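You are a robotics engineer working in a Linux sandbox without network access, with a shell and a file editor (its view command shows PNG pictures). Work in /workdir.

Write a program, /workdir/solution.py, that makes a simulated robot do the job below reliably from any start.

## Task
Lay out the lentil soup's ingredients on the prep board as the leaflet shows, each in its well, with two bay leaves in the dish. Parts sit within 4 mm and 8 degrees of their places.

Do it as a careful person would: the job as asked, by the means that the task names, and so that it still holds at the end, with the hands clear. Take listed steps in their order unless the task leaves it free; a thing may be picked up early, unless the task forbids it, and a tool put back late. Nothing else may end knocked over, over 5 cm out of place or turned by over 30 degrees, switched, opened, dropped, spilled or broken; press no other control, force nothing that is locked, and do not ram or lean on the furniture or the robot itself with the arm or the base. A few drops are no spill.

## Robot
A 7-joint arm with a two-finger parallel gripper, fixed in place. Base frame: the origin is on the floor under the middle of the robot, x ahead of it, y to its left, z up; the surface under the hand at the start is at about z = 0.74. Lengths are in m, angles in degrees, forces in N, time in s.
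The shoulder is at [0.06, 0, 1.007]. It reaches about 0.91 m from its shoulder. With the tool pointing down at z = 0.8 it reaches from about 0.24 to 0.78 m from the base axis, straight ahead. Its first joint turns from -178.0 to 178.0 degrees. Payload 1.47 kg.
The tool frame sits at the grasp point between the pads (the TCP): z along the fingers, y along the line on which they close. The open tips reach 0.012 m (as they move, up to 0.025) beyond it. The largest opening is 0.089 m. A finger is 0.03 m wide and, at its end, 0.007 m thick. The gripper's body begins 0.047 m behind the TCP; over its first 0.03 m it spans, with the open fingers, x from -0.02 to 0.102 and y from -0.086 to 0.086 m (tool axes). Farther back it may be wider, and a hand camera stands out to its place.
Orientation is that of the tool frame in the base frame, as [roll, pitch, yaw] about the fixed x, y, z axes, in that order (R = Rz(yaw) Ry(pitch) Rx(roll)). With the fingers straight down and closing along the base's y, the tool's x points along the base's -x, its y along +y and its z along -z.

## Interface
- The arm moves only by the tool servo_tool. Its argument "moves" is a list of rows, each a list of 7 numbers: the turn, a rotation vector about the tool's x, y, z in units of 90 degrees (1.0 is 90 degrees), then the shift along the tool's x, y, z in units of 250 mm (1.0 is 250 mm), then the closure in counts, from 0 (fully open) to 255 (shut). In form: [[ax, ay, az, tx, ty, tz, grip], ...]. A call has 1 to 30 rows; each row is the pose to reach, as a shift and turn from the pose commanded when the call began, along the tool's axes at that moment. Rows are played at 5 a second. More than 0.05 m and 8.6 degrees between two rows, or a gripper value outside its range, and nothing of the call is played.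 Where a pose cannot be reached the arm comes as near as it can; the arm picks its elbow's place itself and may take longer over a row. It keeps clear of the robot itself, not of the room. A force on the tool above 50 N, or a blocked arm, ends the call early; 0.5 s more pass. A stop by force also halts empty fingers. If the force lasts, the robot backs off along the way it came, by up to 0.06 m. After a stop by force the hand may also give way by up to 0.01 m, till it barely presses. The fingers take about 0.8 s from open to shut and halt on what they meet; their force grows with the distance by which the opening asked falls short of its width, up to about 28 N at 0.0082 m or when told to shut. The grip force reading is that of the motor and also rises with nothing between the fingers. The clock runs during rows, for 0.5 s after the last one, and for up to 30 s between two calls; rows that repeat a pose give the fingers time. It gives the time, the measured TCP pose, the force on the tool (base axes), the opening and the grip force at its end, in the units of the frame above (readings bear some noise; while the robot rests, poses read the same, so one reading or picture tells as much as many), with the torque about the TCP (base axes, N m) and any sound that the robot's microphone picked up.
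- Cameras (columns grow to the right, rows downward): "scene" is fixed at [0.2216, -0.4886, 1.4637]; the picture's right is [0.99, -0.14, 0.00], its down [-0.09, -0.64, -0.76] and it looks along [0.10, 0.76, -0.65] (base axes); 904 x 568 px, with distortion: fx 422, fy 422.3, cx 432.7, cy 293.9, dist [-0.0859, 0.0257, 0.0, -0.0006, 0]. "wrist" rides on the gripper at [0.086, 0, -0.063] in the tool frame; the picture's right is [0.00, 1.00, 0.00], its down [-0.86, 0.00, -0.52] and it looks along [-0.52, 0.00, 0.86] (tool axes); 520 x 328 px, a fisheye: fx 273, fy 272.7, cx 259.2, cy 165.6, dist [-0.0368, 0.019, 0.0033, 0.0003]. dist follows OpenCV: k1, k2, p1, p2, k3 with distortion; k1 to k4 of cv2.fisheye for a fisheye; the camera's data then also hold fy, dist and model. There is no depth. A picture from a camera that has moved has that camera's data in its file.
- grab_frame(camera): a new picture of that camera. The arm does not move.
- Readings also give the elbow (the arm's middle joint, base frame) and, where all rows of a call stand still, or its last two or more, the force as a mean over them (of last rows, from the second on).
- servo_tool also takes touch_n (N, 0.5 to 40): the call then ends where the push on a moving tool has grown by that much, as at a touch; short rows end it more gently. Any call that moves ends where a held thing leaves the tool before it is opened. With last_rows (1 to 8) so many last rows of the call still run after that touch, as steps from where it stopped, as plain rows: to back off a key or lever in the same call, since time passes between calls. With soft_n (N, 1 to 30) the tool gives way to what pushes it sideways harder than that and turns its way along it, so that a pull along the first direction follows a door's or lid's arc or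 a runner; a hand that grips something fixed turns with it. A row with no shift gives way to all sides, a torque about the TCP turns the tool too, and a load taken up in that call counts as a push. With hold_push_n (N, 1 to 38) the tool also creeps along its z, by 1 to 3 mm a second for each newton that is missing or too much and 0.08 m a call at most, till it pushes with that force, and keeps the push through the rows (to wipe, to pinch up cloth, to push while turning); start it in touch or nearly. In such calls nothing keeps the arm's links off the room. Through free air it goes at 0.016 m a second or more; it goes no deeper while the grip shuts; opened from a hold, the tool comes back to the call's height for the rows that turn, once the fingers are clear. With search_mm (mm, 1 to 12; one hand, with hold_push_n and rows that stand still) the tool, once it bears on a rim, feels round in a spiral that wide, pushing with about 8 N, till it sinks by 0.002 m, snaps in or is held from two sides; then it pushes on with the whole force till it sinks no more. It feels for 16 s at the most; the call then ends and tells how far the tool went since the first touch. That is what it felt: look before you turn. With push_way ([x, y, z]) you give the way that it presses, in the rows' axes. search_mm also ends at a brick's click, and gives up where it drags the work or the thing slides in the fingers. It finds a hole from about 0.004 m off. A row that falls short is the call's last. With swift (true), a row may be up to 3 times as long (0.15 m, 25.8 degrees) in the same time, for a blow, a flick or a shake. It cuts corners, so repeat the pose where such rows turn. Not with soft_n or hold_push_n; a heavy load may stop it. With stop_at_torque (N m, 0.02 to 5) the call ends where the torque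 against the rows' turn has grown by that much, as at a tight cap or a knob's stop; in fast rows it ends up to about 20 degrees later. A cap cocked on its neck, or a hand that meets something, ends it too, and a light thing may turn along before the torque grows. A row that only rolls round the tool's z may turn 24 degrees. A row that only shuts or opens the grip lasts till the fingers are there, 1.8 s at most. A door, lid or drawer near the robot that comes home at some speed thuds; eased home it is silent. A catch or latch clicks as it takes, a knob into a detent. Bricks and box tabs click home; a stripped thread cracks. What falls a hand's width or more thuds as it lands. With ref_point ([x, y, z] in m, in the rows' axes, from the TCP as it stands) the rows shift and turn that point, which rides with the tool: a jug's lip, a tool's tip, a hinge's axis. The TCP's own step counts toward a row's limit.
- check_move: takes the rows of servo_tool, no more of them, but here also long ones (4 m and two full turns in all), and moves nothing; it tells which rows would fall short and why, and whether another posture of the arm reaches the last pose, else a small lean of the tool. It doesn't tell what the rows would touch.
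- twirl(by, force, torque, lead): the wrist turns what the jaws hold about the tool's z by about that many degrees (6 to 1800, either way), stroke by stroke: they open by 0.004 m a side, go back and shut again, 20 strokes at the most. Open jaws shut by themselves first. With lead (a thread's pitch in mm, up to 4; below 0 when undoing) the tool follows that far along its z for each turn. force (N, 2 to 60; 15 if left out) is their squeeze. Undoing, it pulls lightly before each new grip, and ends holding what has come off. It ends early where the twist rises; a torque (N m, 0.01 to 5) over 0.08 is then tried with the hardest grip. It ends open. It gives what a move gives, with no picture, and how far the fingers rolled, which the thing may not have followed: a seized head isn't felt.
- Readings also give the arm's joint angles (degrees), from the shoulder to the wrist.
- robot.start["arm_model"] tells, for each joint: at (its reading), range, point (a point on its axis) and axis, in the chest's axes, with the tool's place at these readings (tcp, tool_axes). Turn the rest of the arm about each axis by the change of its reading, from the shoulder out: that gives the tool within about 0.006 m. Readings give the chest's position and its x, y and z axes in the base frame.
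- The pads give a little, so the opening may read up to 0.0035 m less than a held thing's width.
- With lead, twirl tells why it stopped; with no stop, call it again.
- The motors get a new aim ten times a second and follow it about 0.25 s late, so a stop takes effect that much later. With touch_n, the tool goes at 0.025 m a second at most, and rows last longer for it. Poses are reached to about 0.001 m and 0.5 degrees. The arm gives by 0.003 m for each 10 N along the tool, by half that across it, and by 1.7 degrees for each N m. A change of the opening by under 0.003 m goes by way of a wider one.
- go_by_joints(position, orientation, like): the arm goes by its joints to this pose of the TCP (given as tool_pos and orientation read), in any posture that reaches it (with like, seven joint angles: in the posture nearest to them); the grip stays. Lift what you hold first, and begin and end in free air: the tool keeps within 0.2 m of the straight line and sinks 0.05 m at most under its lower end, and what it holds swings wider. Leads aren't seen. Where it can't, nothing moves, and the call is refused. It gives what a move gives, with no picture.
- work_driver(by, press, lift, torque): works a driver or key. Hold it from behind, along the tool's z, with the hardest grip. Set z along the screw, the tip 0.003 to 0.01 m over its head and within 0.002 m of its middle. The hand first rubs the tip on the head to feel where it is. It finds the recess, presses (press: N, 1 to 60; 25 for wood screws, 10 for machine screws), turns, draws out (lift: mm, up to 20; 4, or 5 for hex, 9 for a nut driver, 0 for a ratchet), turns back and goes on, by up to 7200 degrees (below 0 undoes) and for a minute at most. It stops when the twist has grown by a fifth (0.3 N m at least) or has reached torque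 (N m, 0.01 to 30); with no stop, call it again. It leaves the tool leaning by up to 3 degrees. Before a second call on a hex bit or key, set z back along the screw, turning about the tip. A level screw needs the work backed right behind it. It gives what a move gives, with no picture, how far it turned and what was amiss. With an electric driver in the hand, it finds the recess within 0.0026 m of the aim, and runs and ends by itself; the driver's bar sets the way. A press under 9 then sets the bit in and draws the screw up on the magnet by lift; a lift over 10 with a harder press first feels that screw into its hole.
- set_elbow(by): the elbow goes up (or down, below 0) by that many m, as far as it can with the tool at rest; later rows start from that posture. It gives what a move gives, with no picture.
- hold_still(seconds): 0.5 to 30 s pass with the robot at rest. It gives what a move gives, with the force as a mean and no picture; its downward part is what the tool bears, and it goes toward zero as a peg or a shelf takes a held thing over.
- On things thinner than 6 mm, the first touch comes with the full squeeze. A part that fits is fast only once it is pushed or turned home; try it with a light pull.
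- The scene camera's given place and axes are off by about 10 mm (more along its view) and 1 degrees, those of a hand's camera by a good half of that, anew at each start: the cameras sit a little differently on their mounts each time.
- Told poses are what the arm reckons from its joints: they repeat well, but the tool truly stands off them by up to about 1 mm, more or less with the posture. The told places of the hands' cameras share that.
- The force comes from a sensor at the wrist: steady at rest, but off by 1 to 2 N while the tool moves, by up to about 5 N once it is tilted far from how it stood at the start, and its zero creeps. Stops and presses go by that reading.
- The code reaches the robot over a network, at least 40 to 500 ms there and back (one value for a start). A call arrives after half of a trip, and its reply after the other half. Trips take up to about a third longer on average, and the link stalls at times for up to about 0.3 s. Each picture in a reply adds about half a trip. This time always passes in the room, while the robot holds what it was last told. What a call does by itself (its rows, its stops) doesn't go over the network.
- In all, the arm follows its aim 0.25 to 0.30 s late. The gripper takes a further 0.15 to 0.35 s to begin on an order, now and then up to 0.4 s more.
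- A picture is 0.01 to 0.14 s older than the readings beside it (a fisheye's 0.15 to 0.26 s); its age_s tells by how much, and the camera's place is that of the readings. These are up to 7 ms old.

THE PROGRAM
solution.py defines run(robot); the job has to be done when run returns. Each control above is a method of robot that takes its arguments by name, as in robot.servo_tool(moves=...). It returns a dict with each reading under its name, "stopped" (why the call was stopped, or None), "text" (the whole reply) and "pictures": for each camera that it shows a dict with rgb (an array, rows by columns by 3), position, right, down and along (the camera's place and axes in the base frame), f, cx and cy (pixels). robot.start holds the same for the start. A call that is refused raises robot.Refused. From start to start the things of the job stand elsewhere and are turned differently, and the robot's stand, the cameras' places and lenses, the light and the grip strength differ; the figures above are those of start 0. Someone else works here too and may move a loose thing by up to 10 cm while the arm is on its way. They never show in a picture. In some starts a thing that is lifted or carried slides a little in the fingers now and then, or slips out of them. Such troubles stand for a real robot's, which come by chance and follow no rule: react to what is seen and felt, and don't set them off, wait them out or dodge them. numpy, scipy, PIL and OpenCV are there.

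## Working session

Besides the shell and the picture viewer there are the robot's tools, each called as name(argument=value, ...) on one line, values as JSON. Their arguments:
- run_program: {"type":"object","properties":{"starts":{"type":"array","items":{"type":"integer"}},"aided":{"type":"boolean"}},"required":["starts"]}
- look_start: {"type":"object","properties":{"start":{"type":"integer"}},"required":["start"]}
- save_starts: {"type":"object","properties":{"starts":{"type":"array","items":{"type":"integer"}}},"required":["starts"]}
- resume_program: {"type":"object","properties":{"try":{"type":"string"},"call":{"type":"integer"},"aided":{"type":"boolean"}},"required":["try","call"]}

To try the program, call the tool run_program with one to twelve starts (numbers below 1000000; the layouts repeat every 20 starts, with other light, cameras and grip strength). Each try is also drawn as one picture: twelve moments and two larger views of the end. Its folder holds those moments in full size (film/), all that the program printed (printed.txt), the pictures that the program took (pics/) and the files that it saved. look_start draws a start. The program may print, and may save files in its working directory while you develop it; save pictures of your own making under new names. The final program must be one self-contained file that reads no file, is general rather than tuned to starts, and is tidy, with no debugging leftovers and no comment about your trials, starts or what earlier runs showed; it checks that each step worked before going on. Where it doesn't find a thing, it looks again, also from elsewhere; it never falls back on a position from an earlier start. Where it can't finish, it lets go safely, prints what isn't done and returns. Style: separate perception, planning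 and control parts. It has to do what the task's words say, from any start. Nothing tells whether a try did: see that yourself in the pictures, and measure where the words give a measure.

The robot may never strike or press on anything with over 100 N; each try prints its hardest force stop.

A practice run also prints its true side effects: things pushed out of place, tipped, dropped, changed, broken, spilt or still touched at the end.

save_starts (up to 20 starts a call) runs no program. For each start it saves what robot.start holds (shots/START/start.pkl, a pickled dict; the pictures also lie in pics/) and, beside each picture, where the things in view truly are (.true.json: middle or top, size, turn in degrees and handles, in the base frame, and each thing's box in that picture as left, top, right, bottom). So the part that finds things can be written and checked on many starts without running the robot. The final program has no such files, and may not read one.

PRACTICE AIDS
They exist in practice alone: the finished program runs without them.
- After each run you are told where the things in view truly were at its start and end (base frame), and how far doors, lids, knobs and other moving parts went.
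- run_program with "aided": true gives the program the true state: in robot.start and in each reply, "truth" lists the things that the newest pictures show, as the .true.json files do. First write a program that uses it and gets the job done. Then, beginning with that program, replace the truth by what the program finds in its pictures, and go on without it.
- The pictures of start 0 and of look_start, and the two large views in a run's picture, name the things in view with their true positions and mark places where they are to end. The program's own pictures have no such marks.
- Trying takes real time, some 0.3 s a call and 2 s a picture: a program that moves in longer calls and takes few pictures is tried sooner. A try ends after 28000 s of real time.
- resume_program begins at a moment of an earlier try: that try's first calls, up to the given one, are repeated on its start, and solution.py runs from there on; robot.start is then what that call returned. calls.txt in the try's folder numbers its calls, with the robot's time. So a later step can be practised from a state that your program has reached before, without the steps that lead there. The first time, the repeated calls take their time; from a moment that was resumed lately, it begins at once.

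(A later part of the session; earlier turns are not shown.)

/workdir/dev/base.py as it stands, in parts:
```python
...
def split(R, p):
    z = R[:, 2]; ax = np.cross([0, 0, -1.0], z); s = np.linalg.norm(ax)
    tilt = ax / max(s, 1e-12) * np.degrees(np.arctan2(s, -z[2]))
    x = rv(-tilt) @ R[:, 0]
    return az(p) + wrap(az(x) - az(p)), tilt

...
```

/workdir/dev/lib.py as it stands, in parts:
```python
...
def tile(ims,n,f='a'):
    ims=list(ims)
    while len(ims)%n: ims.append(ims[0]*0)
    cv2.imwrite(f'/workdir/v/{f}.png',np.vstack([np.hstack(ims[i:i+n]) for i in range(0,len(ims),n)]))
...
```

View /workdir/runs/025_start203/film.png

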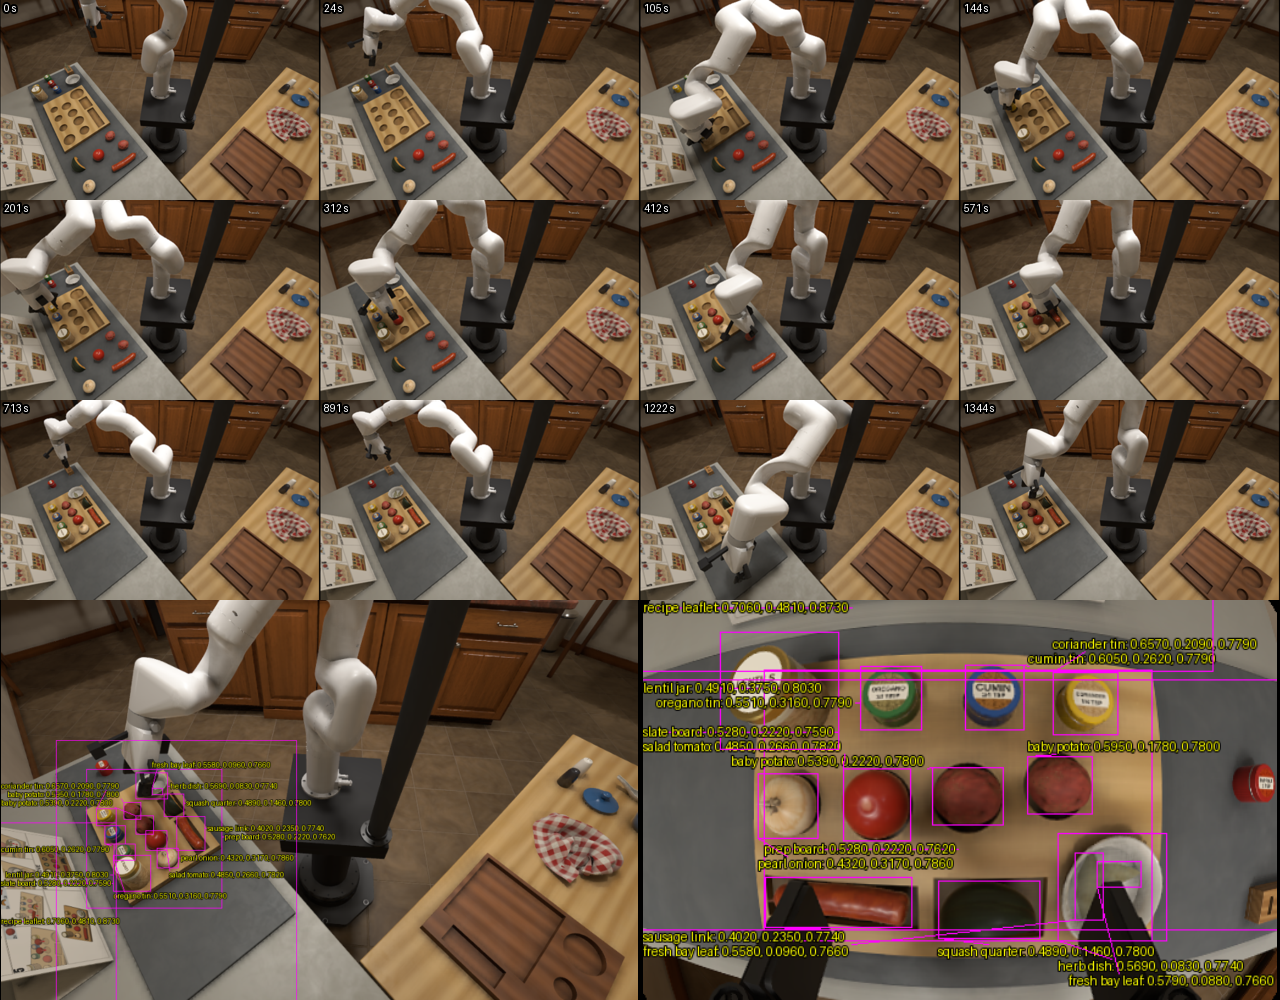

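```bash
cd /workdir/dev && cat p2_marks.py p2_scene.py
```

```text
FAINT_DOT = 0.07


def dot_map(shape, place, view):
    """How much each pixel inside a shape's outline looks like one of its dots."""
    inside = np.zeros_like(view.usable)
    cv2.fillConvexPoly(inside, cv2.convexHull(view.project(apply(place, 0.93 * shape.corners)).astype(np.int32)), 1)
    inside *= view.usable
    size = shape.dots.size * view.focal[0] / np.linalg.norm(view.eye - place[:3, 3])
    shade = np.log(view.rgb + 8) @ np.float32(shape.dots.mix) * inside
    fine, coarse = (cv2.GaussianBlur(shade, (0, 0), s) / (cv2.GaussianBlur(inside, (0, 0), s) + 1e-3)
                    for s in (0.8 * size, 3 * size))
    return (fine - coarse) * inside


def dot_scores(shape, places, views, maps):
    """For each pose, above 0 where the shape's dots show in the pictures, and below where they should and don't."""
    dots, sums = carried(places, shape.dots.points), 0
    for view, shown in zip(views, maps):
        pixels = view.project(dots)
        facing = np.sum(unit(dots - places[:, None, :3, 3]) * unit(view.eye - dots), -1)
        weights = np.clip((facing - 0.25) / 0.3, 0, 1) * sample(view.usable, pixels)
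        sums = sums + np.array([np.sum(weights * (sample(shown, pixels) - FAINT_DOT), 1), weights.sum(1)])
    return sums[0] / (sums[1] + 0.25 * len(views) * np.sqrt(len(shape.dots.points)))


def with_rotations(place, rotations):
    places = np.tile(place, (len(rotations), 1, 1))
    places[:, :3, :3] = rotations
    return places


def turn_to_dots(shape, place, views, rotations):
    """The pose with that one of these rotations at which the shape's dots match best, and its score."""
    places = with_rotations(place, rotations)
    scores = dot_scores(shape, places, views, [dot_map(shape, place, view) for view in views])
    return places[scores.argmax()], scores.max()


def rough_turns(shape, place, views, rotations, count):
    """A few poses with rotations out of these, well apart, at which the shape's dots lie near dots in the pictures."""
    disc = cv2.getStructuringElement(cv2.MORPH_ELLIPSE, (7, 7))
    places, found = with_rotations(place, rotations), []
    places = places[np.argsort(-dot_scores(shape, places, views, [cv2.dilate(dot_map(shape, place, view), disc) for view in views]))]
    while len(places) and len(found) < count:
        found.append(places[0])
        dots = carried(places, shape.dots.points)
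        places = places[np.linalg.norm(dots - dots[0], axis=-1).mean(1) > 0.008]
    return found


def fit_by_dots(shape, views, place, hidden):
    """The fit near a pose, with the outline giving the place and the dots the turn; and the dots' score."""
    random = np.random.default_rng(0)
    for spread in (6, 3, 1.2):
        place, score = turn_to_dots(shape, place, views, turn(random.normal(size=(500, 3)) * spread) @ place[:3, :3])
        place, quality = fit_shape(shape, views, place, SHIFTED, hidden, reaches=(3, 2))
    return Fit(place, quality), score


def turn_to_label(shape, place, views):
    """The pose turned about its axis, by a right angle at most, so that x runs along the label's lines."""
    radius, _, height = shape.label[0][0]
    grid = level_grid(EZ * height, (radius, radius), 0.5 * MM)
    inside = np.hypot(grid[..., 0], grid[..., 1]) < radius - 1.5 * MM
    ink = np.zeros(inside.sum())
    for view in views:
        pixels = view.project(apply(place, grid))
        if angle_between(place[:3, 2], view.eye - place[:3, 3]) < 55 and sample(view.usable, pixels[inside]).min() > 0.99:
            shade = np.log(sample(view.rgb, pixels).mean(-1) + 8)
            ink += cv2.morphologyEx(shade, cv2.MORPH_BLACKHAT, np.ones((9, 9)))[inside]
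    ink -= ink.mean()
    angles, lines, scores = range(-90, 90), np.arange(-radius, radius, 0.7 * MM), []
    for angle in angles:
        near = np.exp(-(np.subtract.outer(grid[inside] @ heading(angle + 90), lines) / (0.8 * MM)) ** 2)
        scores.append(np.sum((ink @ near) ** 2 / (near.sum(0) + 1)))
    clear = max(scores) > 2 * np.median(scores) and ink.std() > 0.03
    return place @ pose(yaw=angles[np.argmax(scores)]) if clear else place


# =============================================================================
# Perception: the scene, as far as it is known.
# =============================================================================

class Thing:
    """A thing of the kit.  Its goal is in the board's frame, its place (None while unknown) in the base frame."""

    def __init__(self, name):
        self.name, self.kind = name, name.split()[-1]
        self.shape, self.goal, self.place, self.roll = SHAPES[self.kind], None, None, 0.0
        if name in WELLS:
            self.goal = pose([*WELLS[name][:2], -WELL_DEPTH - self.shape.low[2]] + EY * TO_WALL * (name == "sausage"))
        elif name in LEAF_PLACES:
            self.goal = pose(LEAF_PLACES[name])

    @property
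    def middle(self):
        return self.place[:3, 3]

    @property
    def tilt(self):
        return angle_between(self.place[:3, 2], EZ)

    @property
    def in_rack(self):
        return self.kind == "leaf" and (self.place is None or self.tilt > 60)

    @property
    def is_round(self):
        """Whether it looks the same however it is turned about its axis."""
        return self.kind in ("tomato", "onion", "dish")

    @property
    def is_turned(self):
        """Whether its outline does."""
        return self.is_round or bool(self.shape.label)


class Terrain:
    """Heights on a grid in the board's frame: of the ground, and of the things and the leaflet on it."""

    PITCH, HALF = 0.002, np.array([0.62, 0.42])
    GRID = level_grid(np.zeros(3), HALF, PITCH)
    GROUND = ground_height(GRID).astype(np.float32)
    RIMS = cv2.dilate(GROUND, np.ones((3, 3)))
    LEAFLET = np.clip((GRID[..., 1] - 0.185) * np.tan(np.radians(60)) - 0.032, -1, 0.24).astype(np.float32)

    def __init__(self, board, things):
        self.into, self.tops, self.grown = inverse(board), self.LEAFLET.copy(), {}
        for thing in things:
            np.maximum.at(self.tops, *self.locate(apply(thing.place, thing.shape.cloud)))
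        self.tops = cv2.morphologyEx(self.tops, cv2.MORPH_CLOSE, np.ones((3, 3)))
        self.surface = np.maximum(self.GROUND, self.tops)

    def locate(self, points):
        """The grid cells of points of the base frame, and their heights in the board's frame."""
        local = apply(self.into, points)
        cells = np.rint((np.clip(local[..., :2], -self.HALF, self.HALF) + self.HALF) / self.PITCH).astype(int)
        return (cells[..., 1], cells[..., 0]), local[..., 2].astype(np.float32)

    def heights(self, margin, with_ground):
        """The heights of the things, or of all, grown sideways by a margin."""
        if (margin, with_ground) not in self.grown:
            disc = cv2.getStructuringElement(cv2.MORPH_ELLIPSE, (2 * round(margin / self.PITCH) + 1,) * 2)
            self.grown[margin, with_ground] = cv2.dilate(self.surface if with_ground else self.tops, disc)
        return self.grown[margin, with_ground]

    def headroom(self, points, margin=0.0, with_ground=True):
        """How high points are over whatever lies within a margin of them."""
        cells, height = self.locate(points)
        return height - self.heights(margin, with_ground)[cells]

    def free_ground(self, near, radius):
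        """Points of the ground round a point that have nothing on them."""
        points = (self.GRID + EZ * self.GROUND[..., None])[::3, ::3][(self.tops < self.GROUND)[::3, ::3]]
        points = apply(inverse(self.into), points)
        return points[np.linalg.norm(points[:, :2] - near[:2], axis=1) < radius]

    def clear_of_ground(self, points):
        cells, height = self.locate(points)
        return height - self.RIMS[cells]

    def hidden(self, points, eye):
        """Which points can't be seen from the eye."""
        steps = np.array([3, 6, 10, 15, 22, 31, 43, 58, 76])[:, None] * MM
        return self.headroom(points[..., None, :] + unit(eye - points)[..., None, :] * steps).min(-1) < -MM


SURE, LIKELY, FAINT = 0.45, 0.28, 0.08  # qualities of a fit
# How far a thing may be off its expected pose, along and about x, y and z.
AT_REST = np.array([0.005, 0.005, 0.0005, 0.5, 0.5, 10])
TUMBLED = np.array([0.005, 0.005, 0.005, 8, 8, 8])
SHIFTED = np.array([0.005, 0.005, 0.005, 0.05, 0.05, 0.05])
IN_HAND = np.array([0.001, 0.0007, 0.004, 0.05, 0.05, 0.05])
IN_SLOT = np.array([0.0007, 0.0007, 0.0005, 0.5, 1, 0.5])
NUDGED = np.array([0.001, 0.001, 0.0003, 0.05, 0.05, 0.2])
ANY_TURNS = Rotation.random(12000, random_state=0).as_matrix()
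# The turns about x, from the usual posture, in which things also come to rest.
TUMBLES = {"jar": [90], "coriander": [90], "cumin": [90], "oregano": [90], "squash": [102]}


class Scene:
    """The board and the things, kept up to date from the hand camera's pictures."""

    def __init__(self):
        self.camera, self.board = Camera(), None
        self.parts = [Thing(name) for name in (*WELLS, *LEAF_PLACES)]
        self.rack, self.dish = Thing("rack"), self.parts[len(WELLS) - 1]
        self.things = [Thing("paprika"), self.rack] + self.parts

    def terrain(self, without=None):
        return Terrain(self.board, [t for t in self.things if t is not without and t.place is not None])

    def spot_board(self, view, guess):
        """Looks for the board near a guess, in a picture from above."""
        score, board = board_candidates(view, guess[:3, 3], 0.36, 0.004, 1)[0]
        self.camera.error[:] = 0
        self.board, support = fit_board([view], board, (0.003, 0.003, 1e-4, 0.01, 0.01, 3), (12, 8, 5, 3), True)
        beside = level_grid(-EZ * BOARD_THICKNESS, (0.22, 0.16), 0.004).reshape(-1, 3)
        pixels = view.project(apply(self.board, beside[box_distance(beside, BOARD_HALF) > 0.015]))
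        if score < 0.45 or support.mean() < 0.5:
            return False
        self.camera.grey = np.median(sample(view.rgb, pixels)[sample(view.usable, pixels) > 0.99], axis=0)
        return True

    def calibrate(self, views):
        """Fits the board and the camera's error to pictures from several sides."""
        for reaches in ((14, 10, 6, 3), (3, 2, 2)):
            self.board, support = fit_board(views, self.board, (0.01, 0.01, 0.005, 0.05, 0.05, 3), reaches, True)
        return support.mean() > 0.5

    def track_board(self, view):
        """Where a picture shows that the board has been pushed, moves it and the things on it along."""
        _, stayed = fit_board([view], self.board, NUDGED, (3, 2))
        board, moved = fit_board([view], self.board, (0.01, 0.01, 1e-5, 0.001, 0.001, 2), (16, 10, 6, 3, 2))
        if moved.sum() > max(60, 0.4 * len(moved)) and moved.mean() > stayed.mean() + 0.15:
            self.move_board(board)

    def move_board(self, board):
        for thing in self.things:
            if thing.place is not None and box_distance(apply(inverse(self.board), thing.middle), BOARD_HALF) < 0:
                thing.place = board @ inverse(self.board) @ thing.place
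        self.board = board

    def board_in(self, views):
        """The board's pose as these pictures show it, which is free of the arm's small errors there."""
        return fit_board(views, self.board, NUDGED, (4, 2))[0]

    def fit_at_rest(self, thing, views, place, hidden):
        """The fit of a thing that rests as at this pose, and near it."""
        spread = AT_REST * (1, 1, 1, 1, 1, 0.001 if thing.is_turned and place[2, 2] > 0.9 else 1)
        seeds = scatter(place[None], (0.004, 0.004, 0, 0, 0, 0), 60, np.random.default_rng(0))
        starts = place, search_pose(thing.shape, views, seeds, (0.002, 0.002, 0, 0, 0, 0), hidden)
        return best_fit(fit_shape(thing.shape, views, start, spread, hidden) for start in starts)

    def follow(self, thing, view):
        """Fits a thing that rests near its last place; tells whether it is there."""
        fit = self.fit_at_rest(thing, [view], thing.place, self.terrain(thing).hidden)
        if fit.quality > LIKELY:
            self.adopt(thing, fit.place, [view], 9)
        return fit.quality > LIKELY

    def postures(self, thing):
        """For each way in which a thing rests, its rotations at the yaws that look different."""
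        return [self.board[:3, :3] @ turn(np.outer([0] if thing.is_turned and not tumble else range(0, 360, 15), EZ))
                @ turn(EX * tumble) for tumble in (0, *TUMBLES.get(thing.kind, ()))]

    def search(self, thing, views):
        """Fits of a thing on the free ground that these pictures show, the best first."""
        terrain, fits = self.terrain(thing), []
        for view, rotations in itertools.product(views, self.postures(thing)):
            cells = terrain.free_ground(view.eye, 0.24)
            if thing is self.rack:  # it has the board's colour
                cells = cells[box_distance(apply(terrain.into, cells), BOARD_HALF) > 0.02]
            for seeds in rough_poses(thing.shape, view, cells, rotations, 3):
                place = search_pose(thing.shape, [view], seeds, (0.004, 0.004, 0, 0, 0, 10 * (len(rotations) > 1)))
                if terrain.headroom(place[:3, 3], with_ground=False) > 0:
                    place, quality = self.fit_at_rest(thing, [view], place, terrain.hidden)
                    alone = 1 - paint_scores(thing.shape, place[None], [view])[1][0] ** 2
                    fits.append(Fit(place, quality * alone * min(1.25 * share_seen(thing.shape, place, view, terrain.hidden), 1)))
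        return sorted(fits, key=lambda fit: -fit.quality)

    def is_taken(self, thing, place):
        """Whether a thing's twin is known to be at this pose."""
        return any(other.place is not None and gap(other.place, place)[0] < 0.008
                   for other in self.parts if other.kind == thing.kind and other is not thing)

    def slots(self):
        """The poses of leaves that stand upright in the rack's slots."""
        rack = self.rack.place @ pose(yaw=180 * (self.rack.place[:3, 0] @ self.board[:3, 0] < 0))
        return [rack @ pose(slot, turn(EY * -90) @ turn(EZ * SLOT_TWIST)) for slot in RACK_SLOTS]

    def search_rack(self, leaf, views):
        """Looks for a leaf that stands or leans in a free slot of the rack; tells whether it is found."""
        hidden = self.terrain(leaf).hidden
        for slot in self.slots():
            if not self.is_taken(leaf, slot):
                starts = [slot @ pose([-0.020, 0, 0], turn(EY * lean)) @ pose([0.020, 0, 0]) for lean in SLOT_LEANS]
                fit = best_fit(fit_shape(leaf.shape, views, start, IN_SLOT, hidden, self.board[:3, :3]) for start in starts)
                if fit.quality > LIKELY:
                    leaf.place = fit.place
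                    return True
        return False

    def fit_freely(self, thing, views, hidden):
        """The fit of a thing near its last place that may have turned over, or lean on something."""
        shape, random, starts = thing.shape, np.random.default_rng(0), [thing.place]
        for rotations in self.postures(thing):
            seeds = np.array([pose(thing.middle, rotation) for rotation in rotations])
            starts.append(search_pose(shape, views, scatter(seeds, TUMBLED * 1.5, 1000 // len(seeds), random), TUMBLED, hidden))
        if not shape.dots:
            fits = [fit_shape(shape, views, start, TUMBLED, hidden) for start in starts]
            for reaches in ((9, 6, 4, 3, 2), (6, 4, 3, 2), (3, 2, 2)):
                fits.append(fit_shape(shape, views, best_fit(fits).place, TUMBLED, hidden, reaches=reaches))
            return best_fit(fits)
        place = best_fit(fit_shape(shape, views, start, SHIFTED, hidden) for start in starts).place
        starts = [pose(place[:3, 3], thing.place[:3, :3])] + rough_turns(shape, place, views, ANY_TURNS, 10)
        rated = [fit_by_dots(shape, views, start, hidden) for start in starts]
        return max(rated, key=lambda item: item[0].quality * (1 + 3 * item[1]) + 0.03 * (item is rated[0]))[0]

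    def settled(self, thing, place):
        """The nearest pose at which a thing rests on level ground."""
        up = place[2, :3]
        ups = [turn(EX * tumble)[2] for tumble in (0, *TUMBLES.get(thing.kind, ()))]
        if thing.is_turned:
            ups = ups @ turn(EZ * (90 - bearing(up)))
        rotation = place[:3, :3] @ turn_between(max(ups, key=up.dot), up)
        ground = self.board[2, 3] + ground_height(apply(inverse(self.board), place[None, :3, 3]))[0]
        return pose([*place[:2, 3], ground - np.min(thing.shape.spots @ rotation[2])], rotation)

    def examine(self, thing, views, needed=LIKELY):
        """Fits a thing near its last place, however it lies, to pictures from two sides; tells whether it is there."""
        hidden = self.terrain(thing).hidden
        fit = self.fit_freely(thing, views, hidden)
        resting = self.settled(thing, fit.place)
        if thing.kind != "potato":
            starts = [start for start in (thing.place, resting)
                      if not thing.shape.dots or angle_between(start[2, :3], fit.place[2, :3]) < 15]
            sunk = np.min(apply(fit.place, thing.shape.spots)[:, 2]) < np.min(apply(resting, thing.shape.spots)[:, 2]) - 0.004
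            fit = best_fit([Fit(fit.place, 0 if sunk else fit.quality / 1.15)]
                           + [self.fit_at_rest(thing, views, start, hidden) for start in starts])
        if fit.quality <= needed or self.is_taken(thing, fit.place):
            return False
        thing.place = turn_to_label(thing.shape, fit.place, views) if thing.shape.label else fit.place
        return True

    def adopt(self, thing, place, views, reach):
        """Takes a pose as the thing's place, turned about the vertical to the thing's marks."""
        if thing.shape.label:
            place = turn_to_label(thing.shape, place, views)
        elif thing.kind == "potato":
            rotations = turn(np.outer(np.arange(-reach, reach + 0.1, 0.5), EZ)) @ place[:3, :3]
            place = turn_to_dots(thing.shape, place, views, rotations)[0]
        thing.place = place

    def measure_roll(self, thing, views):
        """Notes if the sausage has rolled, from the bend of its upper outline in low pictures from both sides."""
        def lower_half(points, _):
            return points[..., 2] < thing.middle[2] + 0.004

        place, axes = thing.place, thing.place[:3, :3]
        for _ in range(2):
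            place = fit_shape(thing.shape, views, place, (0.003, 0.003, 0.003, 20, 0.5, 3), lower_half, axes, (3, 2)).place
        roll = turn_vector(self.board[:3, :3].T @ place[:3, :3])[0]
        thing.place = self.settled(thing, place)
        thing.roll = np.clip(roll, -11, 11) if abs(roll) > 7 else 0.0

    def gone(self, view, near):
        """The things near a given one that this picture should show and doesn't."""
        things = []
        for thing in self.things:
            if thing.place is not None and thing.kind != "leaf" and 0 < np.linalg.norm(thing.middle - near.middle) < 0.2:
                hidden = self.terrain(thing).hidden
                if (share_seen(thing.shape, thing.place, view, hidden) > 0.7
                        and paint_scores(thing.shape, thing.place[None], [view], hidden=hidden)[0] < 0.2):
                    things.append(thing)
        return things

    def in_hand(self, thing, view, tool, grip):
        """The fit of a thing between the fingers, in the tool's frame; it may have slid down from this grip."""
        hidden, axes = self.terrain(thing).hidden, turn(EZ * (bearing(tool[:3, 1]) - 90))
        fits = [fit_shape(thing.shape, [view], shifted(tool @ grip, -EZ * slide), IN_HAND, hidden, axes, (4, 3, 2))
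                for slide in (0, 0.004, 0.008, 0.012)]
        place, quality = max(fits, key=lambda fit: fit.quality + 0.02 * (fit is fits[0]))
        place[:2, 3] = (place[:2, 3] + (tool @ grip)[:2, 3]) / 2
        return Fit(inverse(tool) @ place, quality)

    def misfit(self, thing, board):
        """How far a thing is from its goal: distance, turn about the vertical, and tilt."""
        off = inverse(board @ thing.goal) @ thing.place
        yaw = 0 if thing.is_round else abs(turn_vector(off[:3, :3])[2])
        return np.array([np.linalg.norm(off[:3, 3]), yaw, angle_between(off[:3, 2], EZ)])
```

```bash
cd /workdir/runs/025_start203; sed -n 255,345p calls.txt | cut -c1-150
```

```text
255 621.3 s servo_tool
256 622.7 s servo_tool
257 623.9 s servo_tool
258 627.2 s servo_tool
259 628.8 s servo_tool
260 630.8 s servo_tool
261 632.0 s servo_tool
262 633.9 s servo_tool
263 634.0 s grab_frame
264 638.1 s servo_tool
265 638.2 s grab_frame
266 642.8 s servo_tool
267 642.8 s grab_frame
268 647.2 s servo_tool
269 647.2 s grab_frame
270 651.3 s servo_tool
271 651.3 s grab_frame
272 654.7 s servo_tool
273 656.1 s servo_tool
274 659.7 s servo_tool
275 661.1 s servo_tool
276 663.1 s servo_tool
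277 674.0 s servo_tool
278 674.1 s grab_frame
279 675.4 s servo_tool
280 676.8 s servo_tool
281 678.0 s servo_tool
282 679.2 s servo_tool
283 682.4 s servo_tool
284 683.8 s servo_tool
285 686.0 s servo_tool
286 687.2 s servo_tool
287 689.7 s servo_tool
288 689.8 s grab_frame
289 694.1 s servo_tool
290 694.2 s grab_frame
291 701.2 s servo_tool
292 701.3 s grab_frame
293 705.0 s servo_tool
294 705.1 s grab_frame
295 709.1 s servo_tool
296 709.2 s grab_frame
297 712.5 s servo_tool
298 713.8 s servo_tool
299 717.4 s servo_tool
300 718.6 s servo_tool
301 720.5 s servo_tool
302 734.1 s servo_tool
303 734.2 s grab_frame
304 735.5 s servo_tool
305 736.9 s servo_tool
306 738.1 s servo_tool
307 741.4 s servo_tool
308 742.7 s servo_tool
309 745.0 s servo_tool
310 746.2 s servo_tool
311 748.7 s servo_tool
312 748.7 s grab_frame
313 753.1 s servo_tool
314 753.1 s grab_frame
315 761.1 s servo_tool
316 763.9 s servo_tool
317 766.9 s servo_tool
318 772.7 s servo_tool
319 774.7 s servo_tool
320 776.1 s servo_tool
321 777.4 s servo_tool
322 777.5 s grab_frame
323 781.8 s servo_tool
324 781.9 s grab_frame
325 787.2 s servo_tool
326 790.0 s servo_tool
327 791.6 s servo_tool
328 798.2 s servo_tool
329 799.8 s servo_tool
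330 801.9 s servo_tool
331 803.3 s servo_tool
332 804.6 s servo_tool
333 804.6 s grab_frame
334 809.0 s servo_tool
335 809.0 s grab_frame
336 812.0 s servo_tool
337 814.8 s servo_tool
338 818.1 s servo_tool
339 824.7 s servo_tool
340 826.8 s servo_tool
341 828.2 s servo_tool
342 829.9 s servo_tool
343 829.9 s grab_frame
344 834.3 s servo_tool
345 834.3 s grab_frame
```

```bash
cd /workdir/dev; cat lib.py summ.py x7.py resume.py; cat p1_models.py
```

```text
from scipy import ndimage
from scipy.interpolate import CubicSpline
import contextlib,functools,collections,itertools,pickle,glob,time,sys,json,os
for _f in ['p0_geom.py','p1_models.py','p1_shapes.py','p2_view.py','p2_fit.py','p2_marks.py','p2_scene.py','p3_plan.py','p3_moves.py','p4_control.py']: exec(compile(open('/workdir/dev/'+_f).read(),_f,'exec'))
np.set_printoptions(suppress=True,precision=4,linewidth=200)
LOGS=sorted(glob.glob('/workdir/runs/009*/log.pkl')+glob.glob('/workdir/runs/010*/log.pkl'))
def load(f): return pickle.load(open(f,'rb'))
def toolof(l): return tool_pose({'tool_pos':l[2],'orientation':l[3]})
def tile(ims,n,f='a'):
    ims=list(ims)
    while len(ims)%n: ims.append(ims[0]*0)
    cv2.imwrite(f'/workdir/v/{f}.png',np.vstack([np.hstack(ims[i:i+n]) for i in range(0,len(ims),n)]))
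def viewof(l,E):
    v=View(l[1],E); v.mask_hand(toolof(l),l[5] if len(l)>5 else .0888); return v
KIND={'lentil jar':'jar','salad tomato':'tomato','pearl onion':'onion','baby potato':'potato','squash quarter':'squash','sausage link':'sausage','herb dish':'dish','fresh bay leaf':'leaf','cumin tin':'cumin','coriander tin':'coriander','oregano tin':'oregano','paprika tin':'paprika'}
def truepose(t,B):
    k=KIND[t['name']];c=np.array(t['centre'],float)
    if k=='onion': c[2]-=.0045
    if k=='leaf' and t['tilt']>60: return pose(c,B[:3,:3]@turn(EY*-t['tilt']))
    return pose(c,yaw=t['yaw'])
def crop(v,pix,ok,n=220,text=''):
    c=(pix.min(0)+pix.max(0))/2;s=n/(np.ptp(pix,axis=0).max()*1.25+6)
    im=cv2.warpAffine(v.rgb,np.array([[s,0,n/2-s*c[0]],[0,s,n/2-s*c[1]]]),(n,n),flags=cv2.INTER_CUBIC);im=(np.clip(im/230,0,1)**.8*255).astype(np.uint8)[:,:,::-1].copy()
    for p,o in zip((pix-c)*s+n/2,ok): cv2.circle(im,tuple(np.round(p).astype(int)),1,(0,255,0) if o else (255,0,255),-1)
    cv2.putText(im,text,(2,12),0,.4,(0,255,255))
    return im

def learn_grey(v,B):
    g=level_grid(np.zeros(3),(.22,.165),.004).reshape(-1,3);px=v.project(apply(B,g[box_distance(g,BOARD_HALF)>.015]-EZ*.02))
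    v.camera.grey=np.median(sample(v.rgb,px)[sample(v.usable,px)>.99],0)
def hider(B):
    def hidden(p,eye):
        q=apply(inverse(B),p[:,None]+unit(eye-p)[:,None]*np.array([.002,.004,.007,.011,.016,.024])[:,None])
        return np.any(q[...,2]<ground_height(q)-.001,1)
    return hidden
def dataset(f):
    L=load(f);B,E=load('/workdir/dev/cals.pkl')[f];learn_grey(viewof(L[0],E),B);return L,B,E
def show(sh,P,v,hid,text='',n=200):
    T=trace_shape(sh,P,v,2,hid);px=np.vstack([t.pixels for t in T])
    return crop(v,px,np.concatenate([t.support() for t in T]),n,text) if len(px)>3 else np.zeros((n,n,3),np.uint8)

class Run:
    def __init__(s,name):
        s.d=load(f'/workdir/runs/{name}/log.pkl');s.pics=s.d['pics'];s.board=s.d['board'];s.cam=Camera();s.cam.error=s.d['error'];s.cam.grey=s.d['grey']
    def view(s,i):
        p=s.pics[i];v=View({**p['pic'],'rgb':cv2.imdecode(p['pic']['rgb'],1)},s.cam);v.mask_hand(p['tool'],p['width']);return v
    def scene(s,i):
        S=Scene();S.board=s.board;S.camera=s.cam
        for t in S.things: t.place=s.pics[i]['places'][t.name]
        return S
    def true(s,i,kind,near=None):
        p=s.pics[i];ts=[t for t in p['truth'] if KIND.get(t['name'])==kind]
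        if not ts: return None
        return min(ts,key=lambda t:np.linalg.norm((p['tool'][:3,3] if near is None else near)-t['centre']))
def named(S,n): return [t for t in S.things if t.name==n][0]
def bgr(v): return (np.clip(v.rgb/230,0,1)**.8*255).astype(np.uint8)[:,:,::-1].copy()
from lib import *
import re
for d in sorted(glob.glob(f'/workdir/runs/{sys.argv[1]}_*'),key=lambda d:int(d.split('start')[-1])):
    L=open(d+'/log.txt').read().splitlines();cur='';ev=[];n=collections.Counter()
    for l in L:
        if ' == ' in l: cur=l.split('== ')[1]
        elif 'TROUBLE' in l: ev.append(cur+':'+l.split('TROUBLE in ')[1].replace('stopped in row','').split(';')[0][:44])
        elif 'GONE' in l or 'Error' in l or 'NO PLAN' in l: ev.append(cur+':'+l[7:].strip()[:40])
        elif 'search:' in l: ev.append(cur+':wriggle')
        elif 'sits False' in l and cur: n[cur]+=1
    bad=[]
    try:
        r=Run(os.path.basename(d));T=r.pics[-1]['truth'];b=[t for t in T if t['name']=='prep board'][0];B=pose(np.array(b['centre'])+EZ*.01,yaw=b['yaw']);worst=[0,0]
        if abs(wrap(b['yaw']-bearing(r.board[:3,0])))<1: B[:3,:3]=r.board[:3,:3]
        for t in Scene().parts:
            g=B@t.goal;x=r.true(len(r.pics)-1,t.kind,g[:3,3])
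            if x is None: bad.append(t.name+' unseen');continue
            e=np.linalg.norm((x['centre']-g[:3,3])[:2])*1000;y=0 if t.is_round else wrap(x['yaw']-bearing(B[:3,0]));ti=x['tilt']-5*(t.kind=='potato')-3*(t.kind=='leaf')
            worst=[max(worst[0],e),max(worst[1],abs(y),abs(ti))]
            if e>2.8 or abs(y)>5 or abs(ti)>4: bad.append('%s %.1fmm y%.0f t%d'%(t.name,e,y,x['tilt']))
    except Exception as x: bad.append(repr(x)[:50]);worst=[0,0]
    c=collections.Counter(ev)
    print(d.split('/')[-1],L[-1].split()[0],'worst %.1f %.0f'%tuple(worst),bad,'| misses',{k:v for k,v in n.items() if v>1},'|','; '.join(f'{k}'+(f' x{v}' if v>1 else '') for k,v in c.items())[:int(sys.argv[2]) if len(sys.argv)>2 else 420])

import os
START = int(os.getcwd().split('start')[-1]) if 'start' in os.getcwd() else -1
_rng = np.random.default_rng(START); _names = [*WELLS, *LEAF_PLACES]
DROPS = {_names[(START * 4 + k * 3) % 13] for k in range(4)}; DEV['cap'] = 2000
_carry = Job.carry
def _drop_carry(self, tool, extra=0.0):
    name = self.load.thing.name
    if name not in DROPS or extra: return _carry(self, tool, extra)
    DROPS.discard(name); a = self.arm
    *stations, end = self.planner.route(a.tool, tool, a.width, self.load)
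    a.go(stations[0], step=0.008)
    n = int(_rng.uniform(0.1, 1.0) * len(stations)) + 1
    a.go(*stations[:n], step=0.02, touch_n=4)
    log('DROP', name, rel(a.tool @ self.load.grip)); o = a.opening
    a.grip(a.width + 0.006); a.reading = a.robot.hold_still(seconds=0.5); a.grip(o if o > 0 else 0.0)
    if name == 'dish' or name == 'jar':
        if a.is_holding: log('  (caught again)')
    raise Trouble('dropped on purpose')
Job.carry = _drop_carry

def resumed(robot, name, index):
    """Job with the state logged at picture index of an earlier try."""
    d = pickle.load(open(f'/workdir/runs/{name}/log.pkl', 'rb'))
    first = pickle.load(open('/workdir/shots/0/start.pkl', 'rb'))
    class R:
        Refused = robot.Refused
        def __getattr__(s, k): return getattr(robot, k)
    r = R(); r.start = first
    j = Job(r); j.arm.robot = robot; j.arm.reading = robot.hold_still(seconds=0.5); j.arm.opening = FULL_OPENING
    S = j.scene; S.board = d['board']; S.camera.error = d['error']; S.camera.grey = d['grey']; j.calibrated = True
    for t in S.things: t.place = d['pics'][index]['places'][t.name]
    return j


# =============================================================================
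# The kit: the board's drawing, and the shapes and colours of the things.
# =============================================================================

TABLE_HEIGHT = 0.740
BOARD_HALF = (0.180, 0.125)
BOARD_THICKNESS = 0.020
WELL_DEPTH = 0.012
SLATE_HALF = (0.440, 0.170)
SLATE_THICKNESS = 0.012
BOARD_HEIGHT = TABLE_HEIGHT + SLATE_THICKNESS + BOARD_THICKNESS

# Wells as (x, y, half length, half width, corner radius) in mm, in the leaflet's order.  The board's
# frame has its origin in the middle of the top face and its y toward the leaflet.
WELLS = {name: np.array(figures) * MM for name, figures in {
    "jar": (-135, 82, 29, 29, 29),
    "coriander": (100, 82, 21, 21, 21),
    "cumin": (25, 82, 21, 21, 21),
    "oregano": (-50, 82, 21, 21, 21),
    "tomato": (-62, 0, 28.5, 28.5, 28.5),
    "onion": (-135, 0, 25, 25, 25),
    "first potato": (8, 6, 27, 27, 27),
    "second potato": (78, 16, 27, 27, 27),
    "squash": (27, -82, 45, 26, 0),
    "sausage": (-100, -82, 70, 19, 0),
    "dish": (127, -70, 42, 42, 42)}.items()}
LEAF_PLACES = {"first leaf": (0.127, -0.059, -0.006), "second leaf": (0.127, -0.081, -0.006)}
TO_WALL = 0.0018  # the sausage rolls easily toward its outer side, so that side is laid by the well's wall
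RACK_SLOTS = ((-0.020, 0, 0.022), (0.020, 0, 0.022))  # the middles of upright leaves, in the rack's frame
SLOT_LEANS, SLOT_TWIST = (-12.5, 0, 12.5), -3.0


def box_distance(points, half, corner=0.0):
    """The signed distance of points of a plane from a rectangle with rounded corners."""
    q = np.abs(points[..., :2]) - half + corner
    return np.linalg.norm(np.maximum(q, 0), axis=-1) + np.minimum(q.max(-1), 0) - corner


def ground_height(points):
    """The height of board, slate or table under points of the board's frame."""
    on_board = box_distance(points, BOARD_HALF) < 0
    height = np.where(box_distance(points, SLATE_HALF) < 0, 0.0, -SLATE_THICKNESS) - BOARD_THICKNESS * ~on_board
    for well in WELLS.values():
        height[box_distance(points[..., :2] - well[:2], well[2:4], well[4]) < 0] = -WELL_DEPTH
    return height


def ring(count):
    angles = np.linspace(0, 2 * np.pi, count, endpoint=False)
    return np.c_[np.cos(angles), np.sin(angles), np.zeros(count)]


def board_edges():
    """Points on the edges of the board's top face, with the directions that lead off the face."""
    points, normals = [], []
    for figures, sign in [(w, -1) for w in WELLS.values()] + [(np.r_[0, 0, BOARD_HALF, 0], 1)]:
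        middle, half = np.r_[figures[:2], 0], np.r_[figures[2:4], 0]
        if figures[4]:
            outward = ring(32)
            points.append(middle + outward * half)
            normals.append(sign * outward)
            continue
        for outward in ring(4):
            along = np.cross(EZ, outward)
            shares = np.linspace(-0.88, 0.88, int(abs(along @ half) / 0.005) + 2)
            points.append(middle + (outward + np.outer(shares, along)) * half)
            normals.append(np.tile(sign * outward, (len(shares), 1)))
    return np.vstack(points) - EZ * 0.5 * MM, np.vstack(normals)
```

```bash
cd /workdir/dev; cat > t28.py <<'E'
import sys,glob,cv2,numpy as np
from lib import tile
d='/workdir/runs/'+sys.argv[1]
calls=[l.split() for l in open(d+'/calls.txt') if 'grab_frame' in l]
pics=sorted(glob.glob(d+'/pics/*.png'))
pics=[p for p in pics if not p.split('/')[-1].startswith('000')]
print(len(calls),len(pics))
m={int(c[0]):p for c,p in zip(calls,pics[-len(calls):])}
ims=[]
for c in map(int,sys.argv[3:]):
    im=cv2.imread(m[c]);im=(np.clip(im/230,0,1)**.8*255).astype(np.uint8);cv2.putText(im,str(c),(3,14),0,.5,(0,255,255));ims.append(im)
tile(ims,int(sys.argv[2]))
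E
python3 t28.py 025_start203 3 271 278 288 290 296 303 312 314 322 324 333 335
```

```text
166 166
```

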